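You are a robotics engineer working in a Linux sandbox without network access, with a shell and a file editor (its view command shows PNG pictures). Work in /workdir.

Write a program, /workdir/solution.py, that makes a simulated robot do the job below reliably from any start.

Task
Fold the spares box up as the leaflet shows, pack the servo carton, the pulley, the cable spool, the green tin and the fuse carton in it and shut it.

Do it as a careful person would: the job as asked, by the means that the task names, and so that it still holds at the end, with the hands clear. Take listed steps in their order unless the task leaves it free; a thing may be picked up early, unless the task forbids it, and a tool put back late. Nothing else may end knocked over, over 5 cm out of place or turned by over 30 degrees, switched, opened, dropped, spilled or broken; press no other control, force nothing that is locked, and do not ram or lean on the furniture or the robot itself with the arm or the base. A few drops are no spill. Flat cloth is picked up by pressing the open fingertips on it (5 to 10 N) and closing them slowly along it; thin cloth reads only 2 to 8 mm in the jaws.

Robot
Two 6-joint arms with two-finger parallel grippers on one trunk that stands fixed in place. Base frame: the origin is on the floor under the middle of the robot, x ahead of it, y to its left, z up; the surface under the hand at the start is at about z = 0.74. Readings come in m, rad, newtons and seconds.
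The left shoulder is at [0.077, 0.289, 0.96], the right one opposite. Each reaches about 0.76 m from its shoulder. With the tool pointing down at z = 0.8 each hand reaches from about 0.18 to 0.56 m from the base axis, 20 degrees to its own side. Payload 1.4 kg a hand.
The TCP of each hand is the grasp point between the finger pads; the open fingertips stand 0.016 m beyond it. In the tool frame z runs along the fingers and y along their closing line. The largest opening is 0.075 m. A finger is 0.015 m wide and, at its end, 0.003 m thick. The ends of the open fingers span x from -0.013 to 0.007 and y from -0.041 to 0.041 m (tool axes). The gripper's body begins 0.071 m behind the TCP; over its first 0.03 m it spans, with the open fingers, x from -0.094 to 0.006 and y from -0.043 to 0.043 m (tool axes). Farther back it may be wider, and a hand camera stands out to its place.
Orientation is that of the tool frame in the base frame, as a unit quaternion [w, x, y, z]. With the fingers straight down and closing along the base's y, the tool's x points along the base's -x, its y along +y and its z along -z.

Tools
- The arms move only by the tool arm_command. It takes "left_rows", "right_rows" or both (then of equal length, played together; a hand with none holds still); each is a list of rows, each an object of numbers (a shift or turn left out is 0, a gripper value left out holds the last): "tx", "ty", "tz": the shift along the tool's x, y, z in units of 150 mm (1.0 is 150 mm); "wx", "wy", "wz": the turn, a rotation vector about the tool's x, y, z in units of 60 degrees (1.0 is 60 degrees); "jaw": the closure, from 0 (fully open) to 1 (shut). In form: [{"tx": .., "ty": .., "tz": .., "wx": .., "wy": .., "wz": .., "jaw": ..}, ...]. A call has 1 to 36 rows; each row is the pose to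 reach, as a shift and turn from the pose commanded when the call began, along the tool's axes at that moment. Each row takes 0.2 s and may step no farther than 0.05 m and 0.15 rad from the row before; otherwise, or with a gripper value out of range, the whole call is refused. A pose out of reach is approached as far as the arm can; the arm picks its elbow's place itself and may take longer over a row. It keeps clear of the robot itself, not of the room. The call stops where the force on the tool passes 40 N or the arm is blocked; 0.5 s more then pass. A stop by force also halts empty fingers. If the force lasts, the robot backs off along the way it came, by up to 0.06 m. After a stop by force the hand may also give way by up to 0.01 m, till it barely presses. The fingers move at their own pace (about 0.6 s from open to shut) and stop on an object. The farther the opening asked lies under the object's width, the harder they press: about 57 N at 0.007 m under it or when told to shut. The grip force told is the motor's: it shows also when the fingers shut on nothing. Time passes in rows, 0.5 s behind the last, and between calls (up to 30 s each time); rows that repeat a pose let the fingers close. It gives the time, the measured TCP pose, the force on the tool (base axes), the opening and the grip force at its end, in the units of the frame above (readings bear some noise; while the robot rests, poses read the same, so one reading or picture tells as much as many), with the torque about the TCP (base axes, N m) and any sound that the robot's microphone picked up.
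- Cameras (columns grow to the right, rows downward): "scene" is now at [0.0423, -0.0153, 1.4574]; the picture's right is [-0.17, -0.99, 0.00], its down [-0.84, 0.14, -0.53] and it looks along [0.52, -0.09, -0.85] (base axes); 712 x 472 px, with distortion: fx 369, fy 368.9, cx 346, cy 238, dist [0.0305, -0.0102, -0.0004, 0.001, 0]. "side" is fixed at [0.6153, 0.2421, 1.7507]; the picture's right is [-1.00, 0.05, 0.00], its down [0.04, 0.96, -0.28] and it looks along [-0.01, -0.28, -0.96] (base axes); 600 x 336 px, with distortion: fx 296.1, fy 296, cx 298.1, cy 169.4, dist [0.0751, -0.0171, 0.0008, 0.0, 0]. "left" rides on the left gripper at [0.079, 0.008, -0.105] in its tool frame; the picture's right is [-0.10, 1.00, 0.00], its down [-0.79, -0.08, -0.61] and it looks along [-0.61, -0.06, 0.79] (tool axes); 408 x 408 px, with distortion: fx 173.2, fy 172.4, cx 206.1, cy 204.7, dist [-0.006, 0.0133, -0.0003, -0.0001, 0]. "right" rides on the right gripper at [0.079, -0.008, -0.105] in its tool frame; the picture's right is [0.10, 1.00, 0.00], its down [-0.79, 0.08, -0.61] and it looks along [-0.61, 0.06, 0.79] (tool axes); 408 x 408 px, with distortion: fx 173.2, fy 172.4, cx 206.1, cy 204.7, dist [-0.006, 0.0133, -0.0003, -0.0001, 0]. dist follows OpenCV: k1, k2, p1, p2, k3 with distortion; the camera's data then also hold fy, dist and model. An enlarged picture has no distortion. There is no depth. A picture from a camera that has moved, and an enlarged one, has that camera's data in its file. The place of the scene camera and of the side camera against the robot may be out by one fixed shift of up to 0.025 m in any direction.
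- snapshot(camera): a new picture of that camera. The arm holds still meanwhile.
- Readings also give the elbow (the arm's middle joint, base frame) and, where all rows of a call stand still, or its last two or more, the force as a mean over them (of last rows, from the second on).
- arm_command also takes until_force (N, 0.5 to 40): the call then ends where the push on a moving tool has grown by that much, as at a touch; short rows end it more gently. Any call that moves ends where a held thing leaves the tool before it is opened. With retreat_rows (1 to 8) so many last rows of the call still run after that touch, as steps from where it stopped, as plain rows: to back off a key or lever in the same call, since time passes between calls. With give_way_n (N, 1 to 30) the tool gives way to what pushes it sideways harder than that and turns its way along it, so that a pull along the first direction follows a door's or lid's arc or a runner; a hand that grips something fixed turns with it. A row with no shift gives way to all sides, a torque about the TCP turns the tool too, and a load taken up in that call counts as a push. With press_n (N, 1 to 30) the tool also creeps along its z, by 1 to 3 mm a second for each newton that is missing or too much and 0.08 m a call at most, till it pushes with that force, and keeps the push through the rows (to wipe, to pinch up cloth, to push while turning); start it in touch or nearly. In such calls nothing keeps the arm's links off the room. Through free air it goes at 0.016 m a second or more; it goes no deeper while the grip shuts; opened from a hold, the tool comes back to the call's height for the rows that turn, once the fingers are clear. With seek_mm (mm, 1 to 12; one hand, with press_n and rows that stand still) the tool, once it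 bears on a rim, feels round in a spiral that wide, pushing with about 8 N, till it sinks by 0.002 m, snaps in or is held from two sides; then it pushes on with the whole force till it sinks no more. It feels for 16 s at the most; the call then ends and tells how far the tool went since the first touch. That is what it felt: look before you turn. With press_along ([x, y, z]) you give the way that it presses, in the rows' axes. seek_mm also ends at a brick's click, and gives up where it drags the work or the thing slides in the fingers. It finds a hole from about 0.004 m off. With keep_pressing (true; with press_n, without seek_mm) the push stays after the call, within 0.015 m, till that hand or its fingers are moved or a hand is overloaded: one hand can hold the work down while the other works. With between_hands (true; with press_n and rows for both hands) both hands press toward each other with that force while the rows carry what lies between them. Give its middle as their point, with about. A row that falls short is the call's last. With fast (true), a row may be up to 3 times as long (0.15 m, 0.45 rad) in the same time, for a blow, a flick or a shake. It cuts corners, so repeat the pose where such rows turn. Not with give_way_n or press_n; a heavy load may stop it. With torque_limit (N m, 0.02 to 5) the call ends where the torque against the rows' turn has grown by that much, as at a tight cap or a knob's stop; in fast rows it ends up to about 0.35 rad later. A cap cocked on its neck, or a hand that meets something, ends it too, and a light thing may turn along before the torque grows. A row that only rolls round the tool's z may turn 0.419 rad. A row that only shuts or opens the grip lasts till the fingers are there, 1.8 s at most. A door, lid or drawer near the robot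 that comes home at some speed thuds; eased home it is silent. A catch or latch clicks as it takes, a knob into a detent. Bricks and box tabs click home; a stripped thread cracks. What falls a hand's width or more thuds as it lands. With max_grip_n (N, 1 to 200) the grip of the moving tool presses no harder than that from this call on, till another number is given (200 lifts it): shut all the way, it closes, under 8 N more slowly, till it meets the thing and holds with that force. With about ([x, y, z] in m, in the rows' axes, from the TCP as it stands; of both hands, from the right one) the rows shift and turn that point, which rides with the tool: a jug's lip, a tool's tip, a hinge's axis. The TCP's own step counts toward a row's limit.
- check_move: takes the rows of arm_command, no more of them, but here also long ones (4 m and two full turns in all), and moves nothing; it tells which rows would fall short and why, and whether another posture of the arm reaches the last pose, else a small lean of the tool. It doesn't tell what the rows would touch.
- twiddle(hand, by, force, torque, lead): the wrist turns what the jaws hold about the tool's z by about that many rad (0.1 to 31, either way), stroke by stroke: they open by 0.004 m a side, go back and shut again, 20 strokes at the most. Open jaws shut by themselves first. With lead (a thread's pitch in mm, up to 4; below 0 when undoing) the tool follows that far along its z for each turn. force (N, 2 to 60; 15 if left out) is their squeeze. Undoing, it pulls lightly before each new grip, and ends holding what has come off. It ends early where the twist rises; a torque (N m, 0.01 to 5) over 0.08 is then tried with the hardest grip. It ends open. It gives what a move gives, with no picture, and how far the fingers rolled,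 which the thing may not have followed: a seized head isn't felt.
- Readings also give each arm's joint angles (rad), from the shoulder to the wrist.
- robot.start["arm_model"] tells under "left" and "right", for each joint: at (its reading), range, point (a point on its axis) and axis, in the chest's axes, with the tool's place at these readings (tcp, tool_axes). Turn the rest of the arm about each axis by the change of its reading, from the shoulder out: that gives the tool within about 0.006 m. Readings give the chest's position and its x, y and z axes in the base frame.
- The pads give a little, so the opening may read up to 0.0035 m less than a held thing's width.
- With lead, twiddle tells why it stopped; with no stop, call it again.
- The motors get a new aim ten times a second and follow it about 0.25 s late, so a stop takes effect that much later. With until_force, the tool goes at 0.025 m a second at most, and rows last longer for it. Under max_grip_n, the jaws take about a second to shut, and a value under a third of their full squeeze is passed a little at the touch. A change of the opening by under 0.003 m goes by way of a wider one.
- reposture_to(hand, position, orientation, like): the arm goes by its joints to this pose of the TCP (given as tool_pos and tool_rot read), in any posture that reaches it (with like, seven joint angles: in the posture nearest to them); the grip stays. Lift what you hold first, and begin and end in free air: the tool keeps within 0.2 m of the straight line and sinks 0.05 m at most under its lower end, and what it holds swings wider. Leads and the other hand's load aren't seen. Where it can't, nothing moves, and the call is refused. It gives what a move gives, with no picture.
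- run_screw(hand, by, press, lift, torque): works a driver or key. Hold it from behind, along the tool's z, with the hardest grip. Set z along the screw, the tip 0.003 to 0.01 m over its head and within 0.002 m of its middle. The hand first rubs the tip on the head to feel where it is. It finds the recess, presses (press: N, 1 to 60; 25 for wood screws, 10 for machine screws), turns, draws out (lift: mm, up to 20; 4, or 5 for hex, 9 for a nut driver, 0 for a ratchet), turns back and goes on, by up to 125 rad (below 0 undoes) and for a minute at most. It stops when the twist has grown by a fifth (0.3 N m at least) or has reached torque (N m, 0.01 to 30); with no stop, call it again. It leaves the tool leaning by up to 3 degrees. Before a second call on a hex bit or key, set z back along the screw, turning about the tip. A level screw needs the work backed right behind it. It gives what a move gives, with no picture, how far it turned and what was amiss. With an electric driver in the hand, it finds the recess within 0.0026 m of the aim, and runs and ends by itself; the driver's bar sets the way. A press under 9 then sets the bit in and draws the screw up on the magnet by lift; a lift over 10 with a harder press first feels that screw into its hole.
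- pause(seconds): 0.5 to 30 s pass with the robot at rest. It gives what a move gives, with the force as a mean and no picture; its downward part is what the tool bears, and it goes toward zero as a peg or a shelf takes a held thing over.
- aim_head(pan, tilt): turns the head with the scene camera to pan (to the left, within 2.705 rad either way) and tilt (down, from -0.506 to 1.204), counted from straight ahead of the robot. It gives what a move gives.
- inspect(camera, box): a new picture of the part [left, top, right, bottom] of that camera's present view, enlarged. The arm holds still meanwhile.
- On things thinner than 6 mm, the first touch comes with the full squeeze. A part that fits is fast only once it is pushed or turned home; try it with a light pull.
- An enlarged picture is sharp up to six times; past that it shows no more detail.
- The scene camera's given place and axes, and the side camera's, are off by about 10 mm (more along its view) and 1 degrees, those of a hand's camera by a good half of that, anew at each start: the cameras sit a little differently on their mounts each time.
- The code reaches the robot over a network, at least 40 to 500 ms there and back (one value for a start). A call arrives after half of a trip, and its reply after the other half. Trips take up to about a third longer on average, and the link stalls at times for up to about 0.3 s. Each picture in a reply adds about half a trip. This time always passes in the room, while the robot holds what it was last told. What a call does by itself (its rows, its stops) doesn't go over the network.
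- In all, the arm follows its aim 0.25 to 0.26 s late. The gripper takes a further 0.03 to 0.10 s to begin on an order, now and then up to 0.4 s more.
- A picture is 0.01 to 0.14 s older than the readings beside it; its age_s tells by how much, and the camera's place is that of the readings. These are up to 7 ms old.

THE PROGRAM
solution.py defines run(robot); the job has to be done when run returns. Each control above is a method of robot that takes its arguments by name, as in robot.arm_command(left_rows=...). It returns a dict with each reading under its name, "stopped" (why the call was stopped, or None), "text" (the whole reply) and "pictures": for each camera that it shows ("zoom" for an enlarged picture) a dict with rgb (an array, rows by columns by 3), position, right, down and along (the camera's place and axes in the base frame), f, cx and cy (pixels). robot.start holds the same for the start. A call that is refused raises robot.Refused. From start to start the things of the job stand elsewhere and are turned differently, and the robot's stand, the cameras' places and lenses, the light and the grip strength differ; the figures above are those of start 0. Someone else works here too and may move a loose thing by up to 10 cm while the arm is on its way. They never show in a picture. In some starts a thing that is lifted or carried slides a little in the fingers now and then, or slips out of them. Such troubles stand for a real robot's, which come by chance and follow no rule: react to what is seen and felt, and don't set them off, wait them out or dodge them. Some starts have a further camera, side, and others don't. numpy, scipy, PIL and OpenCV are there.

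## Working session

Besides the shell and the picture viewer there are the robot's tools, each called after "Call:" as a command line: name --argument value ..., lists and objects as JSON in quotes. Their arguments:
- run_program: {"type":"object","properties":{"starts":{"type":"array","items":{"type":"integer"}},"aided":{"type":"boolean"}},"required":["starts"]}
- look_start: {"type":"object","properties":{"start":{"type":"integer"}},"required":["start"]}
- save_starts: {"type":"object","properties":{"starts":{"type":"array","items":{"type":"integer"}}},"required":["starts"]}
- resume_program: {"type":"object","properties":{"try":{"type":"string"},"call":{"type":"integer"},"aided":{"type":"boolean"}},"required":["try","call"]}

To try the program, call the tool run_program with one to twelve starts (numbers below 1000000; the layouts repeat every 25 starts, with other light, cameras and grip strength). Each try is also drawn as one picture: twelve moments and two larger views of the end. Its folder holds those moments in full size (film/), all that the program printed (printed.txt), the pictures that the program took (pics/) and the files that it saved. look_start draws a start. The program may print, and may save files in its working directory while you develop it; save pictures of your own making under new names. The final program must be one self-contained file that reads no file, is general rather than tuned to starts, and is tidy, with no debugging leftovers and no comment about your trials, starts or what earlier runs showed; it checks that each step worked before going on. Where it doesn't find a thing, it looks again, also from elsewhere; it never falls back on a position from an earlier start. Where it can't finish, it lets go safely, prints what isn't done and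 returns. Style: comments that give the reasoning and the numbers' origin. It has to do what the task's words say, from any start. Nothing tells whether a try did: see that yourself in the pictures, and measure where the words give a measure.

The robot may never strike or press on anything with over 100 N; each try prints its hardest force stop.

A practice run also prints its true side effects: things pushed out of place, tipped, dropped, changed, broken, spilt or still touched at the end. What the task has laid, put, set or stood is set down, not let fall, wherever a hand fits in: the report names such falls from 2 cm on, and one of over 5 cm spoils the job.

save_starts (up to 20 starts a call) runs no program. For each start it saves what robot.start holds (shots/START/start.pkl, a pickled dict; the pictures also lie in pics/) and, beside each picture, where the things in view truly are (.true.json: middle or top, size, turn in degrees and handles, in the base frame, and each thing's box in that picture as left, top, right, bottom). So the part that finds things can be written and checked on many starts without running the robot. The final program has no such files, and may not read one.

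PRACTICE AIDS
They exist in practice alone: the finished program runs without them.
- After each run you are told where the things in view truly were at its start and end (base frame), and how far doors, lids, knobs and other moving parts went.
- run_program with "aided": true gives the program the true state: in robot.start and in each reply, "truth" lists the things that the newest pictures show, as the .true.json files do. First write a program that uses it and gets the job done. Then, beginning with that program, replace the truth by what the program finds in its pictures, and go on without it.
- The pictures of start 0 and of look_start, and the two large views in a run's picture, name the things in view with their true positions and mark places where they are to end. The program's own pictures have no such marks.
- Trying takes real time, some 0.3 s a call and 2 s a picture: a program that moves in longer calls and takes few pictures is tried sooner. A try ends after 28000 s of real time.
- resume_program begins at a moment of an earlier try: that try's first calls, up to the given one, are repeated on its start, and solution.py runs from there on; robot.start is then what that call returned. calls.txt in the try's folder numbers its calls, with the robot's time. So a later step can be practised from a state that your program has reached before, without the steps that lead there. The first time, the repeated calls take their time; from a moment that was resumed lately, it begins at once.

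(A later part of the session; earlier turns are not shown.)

```bash
cd /workdir/dev; cat p1_geom.py p2_box.py
```

```text
import itertools
import math

import cv2
import numpy as np
from scipy.ndimage import distance_transform_edt, map_coordinates
from scipy.spatial import cKDTree
from scipy.spatial.distance import cdist

# ---------------------------------------------------------------- geometry
# Lengths are in mm throughout (the robot's metres are converted where they come in and go out),
# poses are 4x4 matrices, and angles are in degrees except for joint angles.

EX, EY, UP = np.eye(3)
TABLE_Z = 740.0


class Failed(Exception):
    """A step that could not be done or could not be confirmed."""


def unit(v):
    v = np.asarray(v, float)
    return v / np.linalg.norm(v)


def cross(a, b):
    a, b = np.asarray(a), np.asarray(b)
    return a[..., [1, 2, 0]] * b[..., [2, 0, 1]] - a[..., [2, 0, 1]] * b[..., [1, 2, 0]]


def cos(deg):
    return math.cos(math.radians(deg))


def sin(deg):
    return math.sin(math.radians(deg))


def wrap(deg):
    return (deg + 180.0) % 360.0 - 180.0


def from_rotvec(w):
    return cv2.Rodrigues(np.asarray(w, float))[0]


def to_rotvec(R):
    w = np.array([R[2, 1] - R[1, 2], R[0, 2] - R[2, 0], R[1, 0] - R[0, 1]]) / 2
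    s, c = np.linalg.norm(w), (np.trace(R) - 1) / 2
    if s > 1e-6:
        return w / s * math.atan2(s, c)
    return w if c > 0 else cv2.Rodrigues(np.ascontiguousarray(R))[0][:, 0]


def rot(axis, deg):
    return from_rotvec(unit(axis) * math.radians(deg))


def pose(p, R=None):
    T = np.eye(4)
    T[:3, 3] = p
    if R is not None:
        T[:3, :3] = R
    return T


def inverse(T):
    return pose(-T[:3, :3].T @ T[:3, 3], T[:3, :3].T)


def apply(T, p):
    return np.asarray(p, float) @ T[:3, :3].T + T[:3, 3]


def about(point, R):
    """The turn R about a point."""
    point = np.asarray(point, float)
    return pose(point - R @ point, R)


def nudge(x):
    """The pose for a shift x[:3] and a rotation vector x[3:]."""
    return pose(x[:3], from_rotvec(x[3:6]))


def gap(A, B):
    """The inverse of nudge: what leads from A to B, in A's axes."""
    D = inverse(A) @ B
    return np.r_[D[:3, 3], to_rotvec(D[:3, :3])]


def jacobian(f, x, steps):
    y = f(x)
    return y, np.column_stack([(f(x + d) - y) / d.sum() for d in np.diag(steps)])


def blend(A, B, s):
    return A @ nudge(s * gap(A, B))


def axes(z, x):
    """The rotation whose z lies along z and whose x is as near to x as it can be."""
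    z = unit(z)
    x = unit(np.asarray(x, float) - np.dot(x, z) * z)
    return np.column_stack([x, cross(z, x), z])


def on_table(x, y, yaw):
    return pose([x, y, TABLE_Z], rot(UP, yaw))


def yaw_of(T):
    return math.degrees(math.atan2(T[1, 0], T[0, 0]))


# ---------------------------------------------------------------- the arms
# Link lengths and joint ranges are those of robot.start["arm_model"], brought to the posture with
# the upper arm upright and the forearm and tool level. "Tool pose" below always means the frame
# of the TCP moved out to the middle of the fingers' flat ends, since the tips do all the work.

SIDE = {'left': 1.0, 'right': -1.0}
TIP = np.array([2.0, 0.0, 16.0])
UPPER, FORE, FORE_SKEW = 264.0, math.hypot(245, 60), math.atan2(60, 245)
WRIST = 74.0
REACH = np.array([44.0, 0.0, 166.2]) + TIP
LOW = np.array([-2.583, -1.536, 0.035, -1.536, 0.035, -2.059])
HIGH = np.array([3.019, 2.059, 3.054, 1.536, 3.107, 2.059])


def shoulder(hand):
    return np.array([60.0, 300.0 * SIDE[hand], 960.0])


def chain(hand, q):
    """The tool pose for six joint angles, with a point on each joint's axis and that axis.

    Like the two functions after it, this takes one posture or a whole array of them.
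    """
    s = SIDE[hand]
    q1, q2, q3, q4, q5, q6 = np.moveaxis(q, -1, 0)[..., None]
    out = np.cos(q1) * EX - s * np.sin(q1) * EY
    side = cross(UP, out)
    fore, pitch = q2 + q3 - FORE_SKEW, q2 + q3 + q4 - math.pi / 2
    ahead = np.cos(pitch) * out - np.sin(pitch) * UP
    under = cross(side, ahead)
    p0 = shoulder(hand) + 0 * out
    p1 = p0 + 20.0 * out
    p2 = p1 + UPPER * (np.sin(q2) * out + np.cos(q2) * UP)
    p3 = p2 + FORE * (np.sin(fore) * out + np.cos(fore) * UP)
    p4 = p3 + WRIST * ahead
    z = np.sin(q5) * ahead - s * np.cos(q5) * side
    x = np.cos(q6) * under - s * np.sin(q6) * cross(z, under)
    T = np.zeros(out.shape[:-1] + (4, 4))
    T[..., :3, :] = np.stack([x, cross(z, x), z, p4 + REACH[0] * x + REACH[2] * z], -1)
    T[..., 3, 3] = 1
    return T, np.stack([p0, p1, p2, p3, p4, p4], -2), np.stack([0 * out - s * UP, side, side, side, -s * under, -s * z], -2)


def joints_for(hand, T):
    """The elbow-up joint angles for a tool pose, ranges unchecked; too far off, the elbow is straight."""
    s = SIDE[hand]
    x, z = T[..., :3, 0], T[..., :3, 2]
    c = T[..., :3, 3] - REACH[0] * x - REACH[2] * z - shoulder(hand)
    bearing = np.arctan2(c[..., 1], c[..., 0])
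    out = np.cos(bearing)[..., None] * EX + np.sin(bearing)[..., None] * EY
    yaw = np.arcsin(np.clip((z * cross(UP, out)).sum(-1), -1, 1))
    pitch = np.arctan2(-z[..., 2], (z * out).sum(-1))
    r = np.hypot(c[..., 0], c[..., 1]) - 20.0 - WRIST * np.cos(pitch)
    h = c[..., 2] + WRIST * np.sin(pitch)
    bend = np.arccos(np.clip((r * r + h * h - UPPER ** 2 - FORE ** 2) / (2 * UPPER * FORE), -1, 1))
    q2 = np.arctan2(r, h) - np.arctan2(FORE * np.sin(bend), UPPER + FORE * np.cos(bend))
    q3 = bend + FORE_SKEW
    under = -np.sin(pitch)[..., None] * out - np.cos(pitch)[..., None] * UP
    roll = np.arctan2((cross(under, x) * z).sum(-1), (under * x).sum(-1))
    return np.stack([-s * bearing, q2, q3, pitch - q2 - q3 + math.pi / 2, math.pi / 2 + s * yaw, -s * roll], -1)


def slack(q):
    """How far (rad) the nearest joint is from its end; a nearly straight elbow counts as an end."""
    return np.minimum(np.minimum(q - LOW, HIGH - q).min(-1), q[..., 2] - FORE_SKEW - 0.15)


class ArmModel:
    """What lies between an arm's joint readings and its true tool pose.

    x holds six joint offsets (rad), the shift and tilt of the arm's foot, and the shift and turn
    of the hand camera on its mount. SPREAD is how far each may be off, after the task's sheet.
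    """
    SPREAD = np.r_[0.025, 0.025, 0.025, 0.05, 0.05, 0.06, [2.0] * 3, 0.01, 0.01, 1e-4, [8.0] * 3, [0.012] * 3]
    # Rough masses (kg) of upper arm, forearm, wrist and gripper, and the give of each joint
    # (rad per N m), as fitted to hand-camera views.
    MASS = np.array([1.3, 1.0, 0.45, 0.4, 0.65])
    GIVE = np.radians([0.0, 0.06, 0.15, 0.2, 0.2, 0.0])

    def __init__(self, hand, mount):
        self.hand, self.mount, self.x = hand, mount, np.zeros(18)

    def sag(self, q):
        T, p, a = chain(self.hand, q)
        middles = np.array([(p[1] + p[2]) / 2, (p[2] + p[3]) / 2, (p[3] + p[4]) / 2,
                            apply(T, [-46, 0, -166]), apply(T, [-42, 0, -101])])
        torque = np.zeros(6)
        for i in range(1, 5):
            lever = self.MASS[i - 1:] @ (middles[i - 1:] - p[i])
            torque[i] = cross(lever, -0.00981 * UP) @ a[i]
        return self.GIVE * torque

    def foot(self, x):
        return pose(shoulder(self.hand)) @ nudge(x[6:12]) @ pose(-shoulder(self.hand))

    def tool(self, q, x=None):
        x = self.x if x is None else x
        return self.foot(x) @ chain(self.hand, q + x[:6] + self.sag(q))[0]

    def lens(self, x=None):
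        """The hand camera's pose in the tool's frame."""
        return self.mount @ nudge((self.x if x is None else x)[12:])

    def joints_for(self, T):
        return joints_for(self.hand, inverse(self.foot(self.x)) @ T)

    def readings_for(self, T):
        q = self.joints_for(T)
        return q - self.x[:6] - self.sag(q)

    def slack(self, q):
        """The slack of both the true joints and their readings, since each has to stay in range."""
        return np.minimum(slack(q), slack(q - self.x[:6]))

# ---------------------------------------------------------------- the box
# Box frame: origin on the table under the middle of the floor panel, x to the right, y towards the
# lid. Outlines and creases were measured on the flat blank; the card is 3 mm thick.

CARD = 3.0
HALF_W, HALF_D = 111.5, 76.5


def both_halves(half):
    return half + [(-x, y) for x, y in reversed(half)]


def panel_table():
    """name -> (parent, a point on the crease, direction away from the parent, outline)"""
    table = {
        'floor': (None, (0, HALF_D), (0, -1), both_halves([(HALF_W, -HALF_D), (HALF_W, HALF_D)])),
        'front': ('floor', (0, -HALF_D), (0, -1), both_halves([(112.7, -121.6), (112.7, -80), (HALF_W, -HALF_D)])),
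        'top': ('front', (0, -121.6), (0, -1), both_halves([(108.5, -128.4), (108.5, -121.6)])),
        'inner': ('top', (0, -128.4), (0, -1),
                  both_halves([(44, -172), (45.5, -175), (76.5, -175), (78, -172), (105.8, -172), (108.5, -128.4)])),
        'back': ('floor', (0, HALF_D), (0, 1), both_halves([(HALF_W, HALF_D), (HALF_W, 121.7)])),
        'lid': ('back', (0, 121.7), (0, 1), both_halves([(107.7, 121.7), (107.7, 265)])),
        'flap': ('lid', (0, 265), (0, 1), both_halves([(101.5, 265), (90, 300.2)])),
    }
    right = {
        'side': ('floor', (HALF_W, 0), (1, 0), [(HALF_W, -73.3), (156.5, -73.3), (156.5, 73.3), (HALF_W, 73.3)]),
        'front ear': ('side', (0, -73.3), (0, -1),
                      [(114.5, -132.1), (144.3, -132.1), (154.6, -112.6), (154.6, -73.3), (114.5, -73.3)]),
        'back ear': ('side', (0, 73.3), (0, 1), [(114.7, 73.3), (154.5, 73.3), (154.5, 105.7), (144.3, 126), (114.7, 126)]),
        'wing': ('lid', (107.3, 0), (1, 0), [(107.3, 127.8), (114, 129.4), (122, 134.9), (130, 144), (137, 155),
                                             (143.5, 168.3), (143.5, 243.3), (107.3, 257.3)]),
    }
    for word, s in (('right ', 1), ('left ', -1)):
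        for name, (parent, point, away, outline) in right.items():
            table[word + name] = (word + parent if parent == 'side' else parent, (s * point[0], point[1]),
                                  (s * away[0], away[1]), [(s * x, y) for x, y in outline[::s]])
    return table


PANELS = panel_table()
SLOTS = [[(43.7, -72.2), (43.7, -67.9), (79.8, -67.9), (79.8, -72.2)],
         [(-79.8, -72.2), (-79.8, -67.9), (-43.7, -67.9), (-43.7, -72.2)]]


def mid_plane(points):
    points = np.asarray(points, float)
    return np.c_[points, np.full(len(points), CARD / 2)]


def tipped(deg):
    """The floor's pose when it is tipped up about the back wall's crease."""
    return about([0, HALF_D, CARD / 2], rot(EX, -deg))


def panel_poses(angles):
    """Where each panel lies in the box frame when the creases stand at these angles (0 is flat).

    The angle 'floor' tips the floor up while the back wall stays as it is.
    """
    poses = {}
    for name, (parent, point, away, _) in PANELS.items():
        if parent is None:
            poses[name] = tipped(angles.get(name, 0.0))
        elif name == 'back':
            poses[name] = tipped(-angles.get(name, 0.0))
        else:
            poses[name] = poses[parent] @ about([*point, CARD / 2], rot([away[1], -away[0], 0], angles.get(name, 0.0)))
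    return poses


def carried_by(name):
    """The panel and all that hang on it."""
    return [name] + [n for child, p in PANELS.items() if p[0] == name and child != 'back' for n in carried_by(child)]


def edge_samples():
    """Points 1 mm apart on every panel's rim, with the rim's direction and the panel's number."""
    points, along, owner = [], [], []
    for k, (name, panel) in enumerate(PANELS.items()):
        for outline in [panel[3]] + (SLOTS if name == 'floor' else []):
            corners = mid_plane(outline)
            for a, b in zip(corners, np.roll(corners, -1, axis=0)):
                n = max(1, round(np.linalg.norm(b - a)))
                points.append(a + ((np.arange(n) + 0.5) / n)[:, None] * (b - a))
                along.append(np.tile(unit(b - a), (n, 1)))
                owner += [k] * n
    return np.concatenate(points), np.concatenate(along), np.array(owner)


RIM, RIM_ALONG, RIM_OWNER = edge_samples()


# ---------------------------------------------------------------- pictures

class Picture:
    """A camera picture with its lens; 'flat' pixels are those of the same lens without distortion."""

    def __init__(self, data):
        self.rgb = data['rgb']
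        self.size = self.rgb.shape[1::-1]
        self.f = np.array([data['f'], data.get('fy', data['f'])], float)
        self.centre = np.array([data['cx'], data['cy']], float)
        self.K = np.array([[self.f[0], 0, self.centre[0]], [0, self.f[1], self.centre[1]], [0, 0, 1]])
        self.dist = np.array(data.get('dist', np.zeros(5)), float)
        u, _, v = np.linalg.svd(np.column_stack([data['right'], data['down'], data['along']]))
        self.told = pose(np.array(data['position']) * 1000, u @ v)
        self.found_rim = None

    def flat(self, X):
        """Flat pixels of points given in the camera's frame."""
        return X[..., :2] / np.maximum(X[..., 2:], 1.0) * self.f + self.centre

    def pixels(self, X):
        """True pixels of points given in the camera's frame."""
        p = X[..., :2] / np.maximum(X[..., 2:], 1.0)
        x, y = p[..., 0], p[..., 1]
        r2 = np.minimum(x * x + y * y, 3.0)
        k1, k2, p1, p2 = self.dist[:4]
        g = 1 + k1 * r2 + k2 * r2 * r2
        p = np.stack([x * g + 2 * p1 * x * y + p2 * (r2 + 2 * x * x), y * g + p1 * (r2 + 2 * y * y) + 2 * p2 * x * y], -1)
        return p * self.f + self.centre

    def flatten(self, uv):
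        return cv2.undistortPoints(np.array(uv, float).reshape(-1, 1, 2), self.K, self.dist, P=self.K)[:, 0]

    def warmth(self):
        """+1 on card and -1 on the blue table, whatever the light; None if either isn't in view."""
        f = cv2.GaussianBlur(self.rgb.astype('f4'), (0, 0), 0.7)
        c = (f[..., 0] - f[..., 2]) / (f[..., 0] + f[..., 2] + 15)
        warm, cold = c[c > 0.16], c[c < -0.05]
        if len(warm) < 200 or len(cold) < 30:
            return None
        hi, lo = np.median(warm), np.median(cold)
        return (c - (hi + lo) / 2) / ((hi - lo) / 2)

    def rim(self):
        """Flat pixels where card meets table, with normals that point to the table."""
        if self.found_rim is None:
            self.found_rim = np.zeros((0, 2)), np.zeros((0, 2))
            c = self.warmth()
            if c is not None:
                found = []
                for dy, dx in ((0, 1), (1, 0)):
                    a, b = c[:c.shape[0] - dy, :c.shape[1] - dx], c[dy:, dx:]
                    v, u = np.nonzero(a * b < 0)
                    s = a[v, u] / (a[v, u] - b[v, u])
                    found.append(np.c_[u + s * dx, v + s * dy])
                p = np.concatenate(found)
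                n = -np.c_[sample(cv2.Sobel(c, cv2.CV_32F, 1, 0), p), sample(cv2.Sobel(c, cv2.CV_32F, 0, 1), p)]
                n /= np.linalg.norm(n, axis=1, keepdims=True) + 1e-9
                # The robot's greys lie between the two colours, so its outlines drop out here.
                ok = (sample(c, p - 2.5 * n) > 0.55) & (sample(c, p + 2.5 * n) < -0.55)
                if ok.any():
                    self.found_rim = self.flatten(p[ok]), n[ok]
        return self.found_rim


def sample(image, uv):
    return map_coordinates(image, [uv[..., 1], uv[..., 0]], order=1, mode='nearest')


def clip_near(X, near=15.0):
    """The part of a polygon that lies in front of the camera."""
    out = []
    for a, b in zip(X, np.roll(X, -1, axis=0)):
        if a[2] >= near:
            out.append(a)
        if (a[2] >= near) != (b[2] >= near):
            out.append(a + (b - a) * (near - a[2]) / (b[2] - a[2]))
    return np.array(out)


def silhouette(picture, view, poses):
    """The box's shadow in flat pixels, at twice the size; view takes the box frame to the camera's."""
    mask = np.zeros((2 * picture.size[1], 2 * picture.size[0]), np.uint8)
    for name, panel in PANELS.items():
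        for outline, value in [(panel[3], 1)] + ([(s, 0) for s in SLOTS] if name == 'floor' else []):
            X = clip_near(apply(view @ poses[name], mid_plane(outline)))
            if len(X) > 2:
                cv2.fillPoly(mask, [np.round(picture.flat(X) * 16).astype(np.int32)], value, shift=3)
    return mask


class Fit:
    """The result of fit_box: camera (in the box frame), angles, their covariance and the support."""

    def __init__(self, camera, angles, free, cov, count, share):
        self.camera, self.angles, self.cov, self.count, self.share = camera, angles, cov, count, share
        self.doubt = {name: math.degrees(math.sqrt(cov[6 + i, 6 + i])) for i, name in enumerate(free)}


def fit_box(picture, camera, cov, angles=None, doubt=None, widest=8.0):
    """Lays the box model over the line where card meets table in a picture.

    camera is the guessed camera pose in the box frame and cov its covariance; angles are the
    guessed creases, of which those in doubt (name -> degrees) are fitted too. The search narrows
    from 'widest' pixels to half a pixel, with Cauchy weights against stray edges.
    """
    angles, doubt = dict(angles or {}), doubt or {}
    free, names = list(doubt), list(PANELS)
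    n = 6 + len(free)
    prior = np.zeros((n, n))
    prior[:6, :6] = np.linalg.inv(cov)
    prior[6:, 6:] = np.diag([math.radians(doubt[k]) ** -2 for k in free])
    seen, seen_normal = picture.rim()
    guess, start = camera, [angles.get(k, 0.0) for k in free]
    information, count, share = prior, 0, 0.0
    scales = [s for s in (20, 14, 10, 7, 5, 3.5, 2.5, 1.7, 1.2, 0.8, 0.6, 0.5) if s <= widest]
    for scale in scales if len(seen) >= 20 else []:
        view, poses = inverse(camera), panel_poses(angles)
        frames = np.array([view @ poses[k] for k in names])[RIM_OWNER]
        X = np.einsum('nij,nj->ni', frames[:, :3, :3], RIM) + frames[:, :3, 3]
        along, face = np.einsum('nij,nj->ni', frames[:, :3, :3], RIM_ALONG), frames[:, :3, 2]
        uv = picture.flat(X)
        normal = (picture.flat(X + along) - uv)[:, ::-1] * [1, -1]
        normal /= np.linalg.norm(normal, axis=1, keepdims=True) + 1e-9
        mask = silhouette(picture, view, poses)
        ahead, behind = (sample(mask, 2 * (uv + k * normal)) > 0 for k in (1.1, -1.1))
        normal[ahead] *= -1
        keep = np.nonzero((ahead != behind) & (X[:, 2] > 20) & (uv > -2).all(1) & (uv < np.add(picture.size, 2)).all(1))[0]
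        if len(keep) < 20:
            break
        # A cut edge that faces the camera shows dark, and the colour changes in its middle;
        # elsewhere the rim is that of the card's near face.
        hidden_cut = (np.cross(along, face) * X).sum(1) > 0
        X = X - (hidden_cut * np.sign((face * X).sum(1)) * CARD / 2)[:, None] * face
        uv = picture.flat(X)
        turn_cost = 4.0 + 3.0 * scale
        distance, i = cKDTree(np.c_[uv[keep], normal[keep] * turn_cost]).query(np.c_[seen, seen_normal * turn_cost])
        ok = distance < 4 * scale + 3
        i = keep[i[ok]]
        error = ((uv[i] - seen[ok]) * normal[i]).sum(1)
        pull = normal[i] * picture.f / X[i, 2:]
        pull = np.c_[pull, -(pull * X[i, :2]).sum(1) / X[i, 2]]
        J = np.zeros((len(i), n))
        J[:, :3], J[:, 3:6] = -pull, np.cross(pull, X[i])
        for j, name in enumerate(free):
            _, point, away, _ = PANELS[name]
            T = view @ poses[name]
            swing = np.cross(T[:3, :3] @ [away[1], -away[0], 0], X[i] - apply(T, [*point, CARD / 2]))
            J[:, 6 + j] = (swing * pull).sum(1) * np.isin(RIM_OWNER[i], [names.index(k) for k in carried_by(name)])
        off = np.r_[gap(guess, camera), np.radians([angles.get(k, 0.0) - a for k, a in zip(free, start)])]
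        step = np.zeros(n)
        for _ in range(4):
            # Neighbouring pixels err alike, so about four of them count as one.
            weight = 1 / (scale ** 2 + (error + J @ step) ** 2) / 4
            information = J.T @ (weight[:, None] * J) + prior
            step = -np.linalg.solve(information, J.T @ (weight * error) + prior @ off)
        camera = camera @ nudge(step)
        for j, name in enumerate(free):
            angles[name] = angles.get(name, 0.0) + math.degrees(step[6 + j])
        count = int((np.abs(error + J @ step) < 1.0).sum())
        share = count / len(seen)
    return Fit(camera, angles, free, np.linalg.inv(information), count, share)


def spread(mm, deg):
    return np.diag([mm ** 2] * 3 + [math.radians(deg) ** 2] * 3)
```

```bash
cd /workdir/dev; cat p3_rig.py p4_room.py p5_plan.py
```

```text
# ---------------------------------------------------------------- moving

def from_quaternion(w, x, y, z):
    v = np.array([x, y, z]) * math.copysign(1.0, w)
    s = np.linalg.norm(v)
    return from_rotvec(v / max(s, 1e-9) * 2 * math.atan2(s, abs(w)))


def to_quaternion(R):
    w = to_rotvec(R)
    angle = np.linalg.norm(w)
    return [math.cos(angle / 2), *map(float, w / max(angle, 1e-9) * math.sin(angle / 2))]


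def fractions(legs, mm, deg):
    """Equal parts that cut every leg (a pair of poses) into steps no longer than these."""
    steps = [gap(a, b) for a, b in legs]
    n = max(1, *(math.ceil(max(np.linalg.norm(d[:3]) / mm, math.degrees(np.linalg.norm(d[3:])) / deg) - 1e-3) for d in steps))
    return np.arange(1, n + 1) / n


class Key:
    """A state of a hand: its true tool pose, its opening, and the force (N) and torque (N mm, about
    the tool's origin) that it is to put on the work, in base axes."""

    def __init__(self, T, jaw=None, force=(0, 0, 0), torque=(0, 0, 0), at=None):
        self.T, self.jaw = T, jaw
        self.load = np.r_[force, np.add(torque, 0 if at is None else cross(at - T[:3, 3], force))].astype(float)

    def with_jaw(self, jaw):
        return Key(self.T, jaw, self.load[:3], self.load[3:])

    def within(self, frame):
        """This key, given in a frame, in the base frame."""
        return Key(frame @ self.T, self.jaw, frame[:3, :3] @ self.load[:3], frame[:3, :3] @ self.load[3:])

    def raised(self, mm):
        """The same pose higher up, and without its load."""
        return Key(pose(UP * mm) @ self.T, self.jaw)

    def towards(self, other, s):
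        load = self.load + s * (other.load - self.load)
        return Key(blend(self.T, other.T, s), self.jaw + s * (other.jaw - self.jaw), load[:3], load[3:])


class Arm:
    """One arm's state. 'key' is what was last asked of it and 'sent' the pose that the controller
    holds for that. The joints are springs, so a load is asked for by sending each joint that much
    further; 'trim' is a further joint offset that makes up for friction."""

    STIFFNESS = np.array([80.0, 80.0, 80.0, 10.0, 10.0, 10.0]) * 1000

    def __init__(self, hand, start):
        self.hand = hand
        self.read(start)
        self.model = ArmModel(hand, inverse(self.told) @ Picture(start['pictures'][hand]).told)
        self.sent, self.trim, self.key = self.told, np.zeros(6), Key(self.at, self.width)
        self.adrift = False

    def read(self, reply):
        h = self.hand
        self.told = pose(np.array(reply[h + '_tool_pos']) * 1000, from_quaternion(*reply[h + '_tool_rot'])) @ pose(TIP)
        # The pose is given with more digits than the joint angles are.
        self.q = joints_for(h, self.told)
        self.force = np.array(reply.get(h + '_mean force', reply[h + '_ft_force']))
        self.torque = np.array(reply[h + '_wrist_torque']) * 1000
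        self.width = reply[h + '_grip_width'] * 1000

    @property
    def at(self):
        return self.model.tool(self.q)

    @property
    def camera(self):
        return self.at @ self.model.lens()

    @property
    def lag(self):
        return float(np.linalg.norm((self.key.T - self.at)[:3, 3]))

    @classmethod
    def spring(cls, hand, q, force, torque):
        """How much further the joints have to be sent to bear a load."""
        T, p, a = chain(hand, q)
        return (a * (cross(T[..., None, :3, 3] - p, force[..., None, :]) + torque[..., None, :])).sum(-1) / cls.STIFFNESS

    def order(self, key):
        """The pose to send for a key."""
        q = self.model.readings_for(key.T)
        q = q + self.trim + self.spring(self.hand, q, key.load[:3], key.load[3:])
        if min(slack(q), slack(self.model.joints_for(key.T))) < -0.03:
            raise Failed(f'the {self.hand} arm cannot reach {np.round(key.T[:3, 3])}')
        return chain(self.hand, q)[0]


class Rig:
    """The robot, moved in true (calibrated) coordinates."""

    def __init__(self, robot):
        self.robot = robot
        self.arms = {hand: Arm(hand, robot.start) for hand in SIDE}
        self.reply = robot.start

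    def __getitem__(self, hand):
        return self.arms[hand]

    def take(self, reply):
        self.reply = reply
        for arm in self.arms.values():
            arm.read(reply)
        return reply['stopped']

    def pause(self, seconds=0.5):
        self.take(self.robot.pause(seconds=seconds))

    def picture(self, camera):
        return Picture(self.robot.snapshot(camera=camera)['pictures'][camera])

    def zoom(self, camera, box):
        return Picture(self.robot.inspect(camera=camera, box=[int(v) for v in box])['pictures']['zoom'])

    def play(self, paths, step=20.0, turn=7.0, hold=0, **options):
        """Runs the hands through their lists of keys or poses (hand -> list, equally long) together.

        Each leg is cut into rows of at most step mm and turn degrees, and within the controller's
        own limit for a row (50 mm, 0.15 rad). Returns why it stopped, or None.
        """
        rows = {h: [(self[h].sent, self[h].key)] for h in paths}
        for keys in zip(*paths.values()):
            keys = [k if isinstance(k, Key) else Key(k) for k in keys]
            legs = {h: (rows[h][-1][1], k.with_jaw(rows[h][-1][1].jaw if k.jaw is None else k.jaw)) for h, k in zip(paths, keys)}
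            for s in fractions([(a.T, b.T) for a, b in legs.values()], step, turn):
                goals = {h: a.towards(b, s) for h, (a, b) in legs.items()}
                ends = {h: (rows[h][-1][0], self[h].order(key)) for h, key in goals.items()}
                for part in fractions(ends.values(), 46.0, 8.4):
                    for h, (a, b) in ends.items():
                        rows[h].append((blend(a, b, part), goals[h]))
        return self.send({h: r[1:] + r[-1:] * hold for h, r in rows.items()}, **options)

    def send(self, rows, **options):
        for i in range(0, len(next(iter(rows.values()))), 36):
            part, args = {h: r[i:i + 36] for h, r in rows.items()}, {}
            for h, r in part.items():
                tcp = pose(-TIP)
                steps = [np.r_[gap(self[h].sent @ tcp, T @ tcp) / np.repeat([150.0, math.pi / 3], 3), np.clip(1 - key.jaw / 75, 0, 1)]
                         for T, key in r]
                args[h + '_rows'] = [dict(zip(('tx', 'ty', 'tz', 'wx', 'wy', 'wz', 'jaw'), map(float, s))) for s in steps]
            stopped = self.take(self.robot.arm_command(**args, **options))
            if not stopped and 'out of reach' in self.reply['text']:
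                # The controller gave up on some rows; only a last row that fell short matters.
                if any(np.linalg.norm(gap(self[h].told, r[-1][0])[:3]) > 25 + np.linalg.norm(r[-1][1].load[:3]) * 4 for h, r in part.items()):
                    stopped = 'out of reach'
                for h in part:
                    self[h].adrift = True
            if stopped:
                # After a stop the controller holds both hands about where they are.
                for arm in self.arms.values():
                    arm.sent, arm.trim, arm.key = arm.told, np.zeros(6), Key(arm.at, arm.key.jaw)
                    arm.adrift = True
                return stopped
            for h, r in part.items():
                self[h].sent, self[h].key = r[-1]
        return None

    def move(self, hand, *keys, **options):
        return self.play({hand: keys}, **options)

    def settle(self, hand, within=1.5):
        """Makes up for the joints' friction, which leaves a free hand up to 10 mm short of its key."""
        arm = self[hand]
        for _ in range(3):
            if arm.lag < within:
                break
            arm.trim += np.clip(arm.model.readings_for(arm.key.T) - arm.q, -0.04, 0.04)
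            self.move(hand, arm.key, hold=1)

    def grip(self, hand, jaw, rows=3, **options):
        return self.send({hand: [(self[hand].sent, self[hand].key.with_jaw(jaw))] * rows}, **options)

    def jump(self, hand, T):
        """Goes by the joints to a pose in free air; the controller's pose is known exactly after it."""
        arm = self[hand]
        arm.trim, key = np.zeros(6), Key(T, arm.key.jaw)
        sent = arm.order(key)
        stopped = self.take(self.robot.reposture_to(hand=hand, position=[float(v) / 1000 for v in apply(sent, -TIP)],
                                                    orientation=to_quaternion(sent[:3, :3])))
        arm.sent, arm.key = (arm.told, Key(arm.at, key.jaw)) if stopped else (sent, key)
        arm.adrift = bool(stopped)
        return stopped

# ---------------------------------------------------------------- the room
# Maps of the table top have 5 mm cells, with x down the rows and y along the columns.

CELL, MAP_CORNER = 5.0, np.array([-100.0, -800.0])
CELLS = MAP_CORNER + CELL * np.stack(np.mgrid[:240, :320], -1)
TRAY = np.array([220.0, 300.0])
# The robot's shoulder plate and its trunk, as lowest and highest corners.
BODY = np.array([[[-100.0, -410, 820], [165, 410, 895]], [[-100.0, -120, 0], [110, 120, 1500]]])


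def at_height(xy, z=TABLE_Z):
    return np.concatenate([xy, np.full(np.shape(xy)[:-1] + (1,), z)], -1)


def on_map(values, points):
    return sample(values, ((points[..., :2] - MAP_CORNER) / CELL)[..., ::-1])


def from_above(picture, camera, image, xy=CELLS, z=TABLE_Z):
    """An image of this picture's size, redrawn for places on a level plane; 0 where they are out of view."""
    X = apply(inverse(camera), at_height(xy, z))
    uv = np.where(X[..., 2:] > 1, picture.pixels(X), -9).astype('f4')
    return cv2.remap(image, uv[..., 0], uv[..., 1], cv2.INTER_LINEAR)


def onto_plane(picture, camera, flat, z=TABLE_Z):
    """Where the rays through flat pixels meet a level plane; rays that miss it end far away."""
    rays = np.c_[(flat - picture.centre) / picture.f, np.ones(len(flat))] @ camera[:3, :3].T
    return camera[:3, 3] + rays * ((z - camera[2, 3]) / np.minimum(rays[:, 2:], -1e-3))


def shadow(camera, box, angles):
    """The map of what the box covers as seen from a camera."""
    mask, poses = np.zeros(CELLS.shape[:2], np.uint8), panel_poses(angles)
    for name, panel in PANELS.items():
        rays = apply(box @ poses[name], mid_plane(panel[3])) - camera[:3, 3]
        xy = camera[:2, 3] + rays[:, :2] * (TABLE_Z - camera[2, 3]) / rays[:, 2:]
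        cv2.fillPoly(mask, [np.round((xy - MAP_CORNER)[:, ::-1] / CELL * 8).astype(np.int32)], 1, shift=3)
    return mask


def grown(mask, mm):
    return distance_transform_edt(mask == 0) * CELL <= mm


def best_match(evidence, shapes, middle, reach):
    """Slides each shape (a map around 'middle') over the evidence, which is to be high inside it and low
    in a 15 mm rim. Returns the best shape's number, its shift and its score (1 is perfect)."""
    best = None
    for k, shape in enumerate(shapes):
        rim = grown(shape, 15) & (shape == 0)
        kernel = shape / shape.sum() * 0.6 - rim / rim.sum() * 0.4
        scores = np.fft.irfft2(np.fft.rfft2(evidence) * np.conj(np.fft.rfft2(kernel)))
        scores = np.roll(scores, np.round((middle - MAP_CORNER) / CELL).astype(int), (0, 1))
        scores[np.linalg.norm(CELLS - middle, axis=-1) > reach] = -1
        if best is None or scores.max() > best[2]:
            best = k, CELLS.reshape(-1, 2)[scores.argmax()] - np.round(middle / CELL) * CELL, float(scores.max())
    return best


def level_play(camera, mm, deg):
    """The covariance of a camera's pose in the box frame when the box may have slid and turned so far."""
    slide = jacobian(lambda v: gap(camera, pose([*v[:2], 0], rot(UP, v[2])) @ camera), np.zeros(3), [0.01] * 3)[1]
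    return slide @ np.diag([mm ** 2, mm ** 2, deg ** 2]) @ slide.T


def search_box(picture, camera, angles, near=None):
    """The box's rough pose in a picture: anywhere, or within 160 mm and 45 degrees of where it was."""
    warmth = picture.warmth()
    if warmth is None:
        return None
    warmth = from_above(picture, camera, warmth)
    evidence = np.clip(1 - 2 * np.abs(warmth - 1), 0, 1) - np.clip(-1.5 * warmth, 0, 1)
    middle, yaws = (np.array([450.0, 0]), np.arange(-180, 180, 4)) if near is None else (near[:2, 3], yaw_of(near) + np.arange(-45, 46, 3))
    k, shift, score = best_match(evidence, [shadow(camera, on_table(*middle, yaw), angles) for yaw in yaws], middle, 450 if near is None else 160)
    return on_table(*(middle + shift), yaws[k]) if score > 0.3 else None


class Room:
    """What stands around the work, from scene pictures (picture, camera) with the arms in different places.

    Whatever isn't blue table or box in any of them is an obstacle. The tray with its load is low. Other
    things are taken to rise steeply from their outline, as the leaning leaflet does, and beyond the
    table's far left edges there may be a wall.
    """

    def __init__(self, views, box, angles):
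        free = shadow(views[0][1], box, angles) > 0
        near_box = grown(free, 10)
        for picture, camera in views:
            warmth = picture.warmth()
            if warmth is not None:
                free |= from_above(picture, camera, warmth) < -0.5
        blue = free & ~near_box
        labels = cv2.connectedComponents(cv2.morphologyEx((free | near_box).astype('u1'), cv2.MORPH_OPEN, np.ones((3, 3))))[1]
        free = labels == np.bincount(labels[near_box]).argmax()
        free = cv2.morphologyEx(free.astype('u1'), cv2.MORPH_CLOSE, np.ones((3, 3))) > 0
        hull = cv2.convexHull(np.argwhere(free & blue)[:, ::-1].astype(np.int32))
        table = cv2.fillConvexPoly(np.zeros(free.shape, 'u1'), hull, 1) > 0
        self.support = (distance_transform_edt(table) - distance_transform_edt(~table)) * CELL
        beyond = np.any([on_map(self.support, CELLS * part) > 10 for part in np.arange(0.2, 1, 0.02)], axis=0) & ~table
        blocked = ~free & (table | beyond) & (CELLS[..., 0] > 215)

        middle, yaws = np.array([500.0, 0]), np.arange(0, 180, 3)
        shapes = [(np.abs((CELLS - middle) @ rot(UP, yaw)[:2, :2]) < TRAY / 2).all(-1) for yaw in yaws]
        k, shift, score = best_match((blocked & table) - 1.0 * free, shapes, middle, 700)
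        self.tray = on_table(*(middle + shift), yaws[k]) if score > 0.6 else None
        if self.tray is not None:
            tray = (np.abs(apply(inverse(self.tray), at_height(CELLS))[..., :2]) - TRAY / 2).max(-1)
            blocked &= tray > 25
        self.height = np.where(blocked, 60 + 2.5 * CELL * distance_transform_edt(blocked), -1.0)
        self.height[beyond & (CELLS[..., 1] > 0)] = 1000
        if self.tray is not None:
            self.height[tray < 3] = 30
        layers = np.arange(0, 600, 10.0)
        self.field = distance_transform_edt(layers > self.height[..., None], (CELL, CELL, 10.0)).astype('f4') - CELL / 2

    def distance(self, points):
        """How far points are from the things on the table and from the robot's own body."""
        index = (points - [*MAP_CORNER, TABLE_Z]) / [CELL, CELL, 10.0]
        gaps = map_coordinates(self.field, np.moveaxis(index, -1, 0), order=1, mode='nearest')
        for low, high in BODY:
            gaps = np.minimum(gaps, np.linalg.norm(points - np.clip(points, low, high), axis=-1) - 8)
        return gaps

    def margin(self, balls):
        """The room that an arm has; the balls stand about 8 mm proud of the parts that they cover."""
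        return (np.minimum(balls[..., 2] - TABLE_Z, self.distance(balls)) + 8 - RADII).min(-1)

# ---------------------------------------------------------------- room to move
# The hand as balls (x, y, z, radius) in the tool's frame, measured on pictures of it. A finger is a
# wedge, 68 mm long and 98 mm wide at its root; y counts from its pad.

FINGER_BALLS = np.array([[-10, 6, -38, 14], [-5, 14, -70, 14], [-32, 12, -62, 17], [-58, 14, -72, 16], [-84, 14, -76, 16]], float)
BODY_BALLS = np.array([[-16, 24, -92, 24], [-16, -24, -92, 24], [-76, 24, -92, 24], [-76, -24, -92, 24], [-46, 0, -132, 32],
                       [-46, 0, -182, 36], [15, 0, -135, 9], [50, 0, -135, 9], [85, 0, -132, 20]], float)
HAND_BALLS = np.concatenate([FINGER_BALLS, FINGER_BALLS * [1, -1, 1, 1], BODY_BALLS])
OPENS = np.repeat([0.5, -0.5, 0.0], [5, 5, 9])
RADII = np.r_[HAND_BALLS[:, 3], 36, 36, [46] * 5]
# The shut fingers' two outer faces over their first 40 mm.
NOSE = np.array([[5 - part * (10 + 0.85 * d), s * (3 + 0.3 * d), -d] for d in np.arange(0, 41, 2.0)
                 for part in (0, 0.33, 0.67, 1) for s in (1, -1)])
# Room (mm) that is all a move could wish for, and the least that it may have.
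AMPLE, TIGHT = 25.0, 6.0


def hand_balls(T, jaw):
    local = HAND_BALLS[:, :3] + np.asarray(jaw)[..., None, None] * OPENS[:, None] * EY
    return local @ np.swapaxes(T[..., :3, :3], -1, -2) + T[..., None, :3, 3]


def arm_balls(hand, q, jaw):
    """The middles of the balls of hand, wrist motor and forearm; RADII go with them."""
    T, p, a = chain(hand, q)
    motor = p[..., 4:5, :] + SIDE[hand] * a[..., 4:5, :] * [[45], [78]]
    forearm = p[..., 3:4, :] + (p[..., 2:3, :] - p[..., 3:4, :]) * np.linspace(0, 1, 5)[:, None]
    return np.concatenate([hand_balls(T, jaw), motor, forearm], -2)


def between(a, b):
    """The least gap between each arm in a and any arm in b (arrays of arm_balls)."""
    b = b.reshape(-1, len(RADII), 3)
    gaps = cdist(a.reshape(-1, 3), b.reshape(-1, 3)) - np.tile(RADII, len(b))
    return (gaps.min(1).reshape(a.shape[:-1]) - RADII).min(-1)


def box_points(angles, without=()):
    """A search tree of points on the panels that stand off the table."""
    poses = panel_poses(angles)
    found = [np.zeros((1, 3)) - 1000]
    for k, name in enumerate(PANELS):
        if name not in without:
            rim = RIM[RIM_OWNER == k][::5]
            points = apply(poses[name], np.concatenate([rim.mean(0) + (rim - rim.mean(0)) * s for s in (1, 0.7, 0.35)]))
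            found.append(points[points[:, 2] > 8])
    return cKDTree(np.concatenate(found))


class Way:
    """One way to do a move: its keys in the box frame, a cost for being unusual, and the caller's details."""

    def __init__(self, keys, cost=0.0, **details):
        self.keys, self.cost = keys, cost
        self.__dict__.update(details)


class Ways:
    """The ways to do one move that keep the hand clear of the box's own walls, cheapest first."""

    def __init__(self, ways, walls):
        ways = sorted(ways, key=lambda way: way.cost)
        T = np.array([[key.T for key in way.keys] for way in ways])
        jaw = np.array([[key.jaw for key in way.keys] for way in ways], float)
        balls = hand_balls(T, jaw)
        clear = (np.minimum(walls.query(balls)[0], balls[..., 2]) + 8 - HAND_BALLS[:, 3]).min((1, 2))
        keep = np.nonzero(clear >= TIGHT)[0]
        self.ways, self.T, self.jaw = [ways[i] for i in keep], T[keep], jaw[keep]
        self.load = np.array([[key.load for key in way.keys] for way in self.ways])
        self.clear, self.cost = np.minimum(clear[keep], AMPLE), np.array([way.cost for way in self.ways])

    def margins(self, model, room, boxes):
        """The least room of each way at each box pose; 0.01 rad of joint range counts as 1.5 mm."""
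        q = model.joints_for(np.asarray(boxes)[:, None, None] @ self.T)
        margin = np.minimum(150 * model.slack(q).min(-1), self.clear)
        b, w = np.nonzero(margin >= TIGHT)
        q, turn = q[b, w], np.swapaxes(np.asarray(boxes)[b, :3, :3], -1, -2)
        loaded = q - model.x[:6] + Arm.spring(model.hand, q, self.load[w, :, :3] @ turn, self.load[w, :, 3:] @ turn)
        room_left = np.minimum(room.margin(arm_balls(model.hand, q, self.jaw[w])), 150 * slack(loaded) + 6)
        margin[b, w] = np.minimum(margin[b, w], room_left.min(-1, initial=AMPLE))
        return margin

    def balls(self, model, box, which):
        return arm_balls(model.hand, model.joints_for(box @ self.T[which]), self.jaw[which])


def other(hand):
    return 'right' if hand == 'left' else 'left'


class Choice:
    def __init__(self, score, hand, way, hold=None):
        self.score, self.hand, self.way, self.hold = score, hand, way, hold


def choose(rig, room, box, ways, holds=None, avoid=()):
    """The best hand and way at this box pose, with a hold for the other hand if the move needs one.

    The score is the least room less the costs. Returns None if nothing leaves TIGHT.
    """
    best = None
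    for hand, arm in rig.arms.items():
        margin = ways.margins(arm.model, room, [box])[0]
        order = [i for i in np.argsort(ways.cost - margin, kind='stable') if margin[i] >= TIGHT and (hand, ways.ways[i]) not in avoid]
        if holds is not None and order:
            model = rig[other(hand)].model
            held = holds.margins(model, room, [box])[0]
            free = np.nonzero(held >= TIGHT)[0]
            free = free[np.argsort((holds.cost - held)[free], kind='stable')[:150]]
            if not len(free):
                continue
            holding = holds.balls(model, box, free)
        for i in order[:12]:
            score, hold = margin[i] - ways.cost[i], None
            if best and score <= best.score:
                break
            if holds is not None:
                # The controller itself keeps the arms about 8 mm further apart than the balls do.
                both = np.minimum(np.minimum(held[free], margin[i]), between(holding, ways.balls(arm.model, box, i)).min(-1) - 8)
                scores = np.where(both >= TIGHT, both - ways.cost[i] - holds.cost[free], -np.inf)
                score, hold = scores.max(), holds.ways[free[scores.argmax()]]
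            if score > (best.score if best else -np.inf):
                best = Choice(score, hand, ways.ways[i], hold)
    return best


def route(rig, room, hand, goal, jaw, walls=None, load=0.0):
    """Tool poses that take a hand to a goal through free air, straight in its joints or by one detour.

    walls(points) gives the distance to the box; load is the radius of a thing in the fingers.
    """
    arm, partner = rig[hand], rig[other(hand)]
    a, b = arm.model.joints_for(arm.key.T), arm.model.joints_for(goal)
    standing = arm_balls(partner.hand, partner.model.joints_for(partner.at), partner.width)

    def margin(q):
        balls, tip = arm_balls(hand, q, jaw), chain(hand, q)[0][..., :3, 3]
        room_left = np.minimum(np.minimum(room.margin(balls), between(balls, standing) - 8), 150 * arm.model.slack(q) + 10)
        tip_room = np.minimum(tip[..., 2] - TABLE_Z, room.distance(tip))
        if walls is not None:
            room_left = np.minimum(room_left, (walls(balls) + 8 - RADII).min(-1))
            tip_room = np.minimum(tip_room, walls(tip))
        return np.minimum(room_left, tip_room - load - jaw / 4 - 5)

    # Near its ends a route need have no more room than the ends themselves.
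    s = np.linspace(0, 1, 13)[1:, None]
    ends = margin(np.array([a, b]))
    wanted = np.minimum(AMPLE, np.minimum(ends[0] - 2 + 3 * np.arange(24), ends[1] - 2 + 3 * np.arange(24)[::-1]))
    rng, best = np.random.default_rng(0), None
    for count, width in ((1, 0.0), (60, 0.12), (150, 0.3), (400, 0.55)):
        part = rng.uniform(0.1, 0.9, (count, 1)) if width else np.array([[0.5]])
        via = a + part * (b - a) + rng.normal(size=(count, 6)) * width * [1, 1, 1, 1, 1, 2]
        q = np.concatenate([a + s * (via - a)[:, None], via[:, None] + s * (b - via)[:, None]], 1)
        lack = np.maximum(wanted - margin(q), 0).max(1)
        length = np.linalg.norm(via - a, axis=1) + np.linalg.norm(b - via, axis=1)
        i = np.argmin(lack + length)
        if best is None or lack[i] < best[0]:
            best = lack[i], q[i]
        if best[0] < 1:
            break
    if best[0] > AMPLE - TIGHT:
        raise Failed(f'the {hand} hand has no clear way to {np.round(goal[:3, 3])}')
    steps = int(np.clip(np.abs(np.diff(best[1], axis=0)).max(1).sum() / 0.26, 1, 12))
    return list(arm.model.foot(arm.model.x) @ chain(hand, best[1][np.linspace(-1, 23, 2 * steps + 1)[1:].round().astype(int)])[0])


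def travel(rig, room, hand, key, walls=None, load=0.0):
    arm = rig[hand]
    arm.trim = np.zeros(6)
    jaw = arm.key.jaw if key.jaw is None else key.jaw
    for _ in range(2):
        if not rig.move(hand, *[Key(T, jaw) for T in route(rig, room, hand, key.T, max(jaw, arm.width), walls, load)],
                        step=40.0, turn=7.5, hold=1):
            if arm.adrift:
                rig.jump(hand, key.T)
            return
    raise Failed(f'the {hand} hand met something on its way')
```

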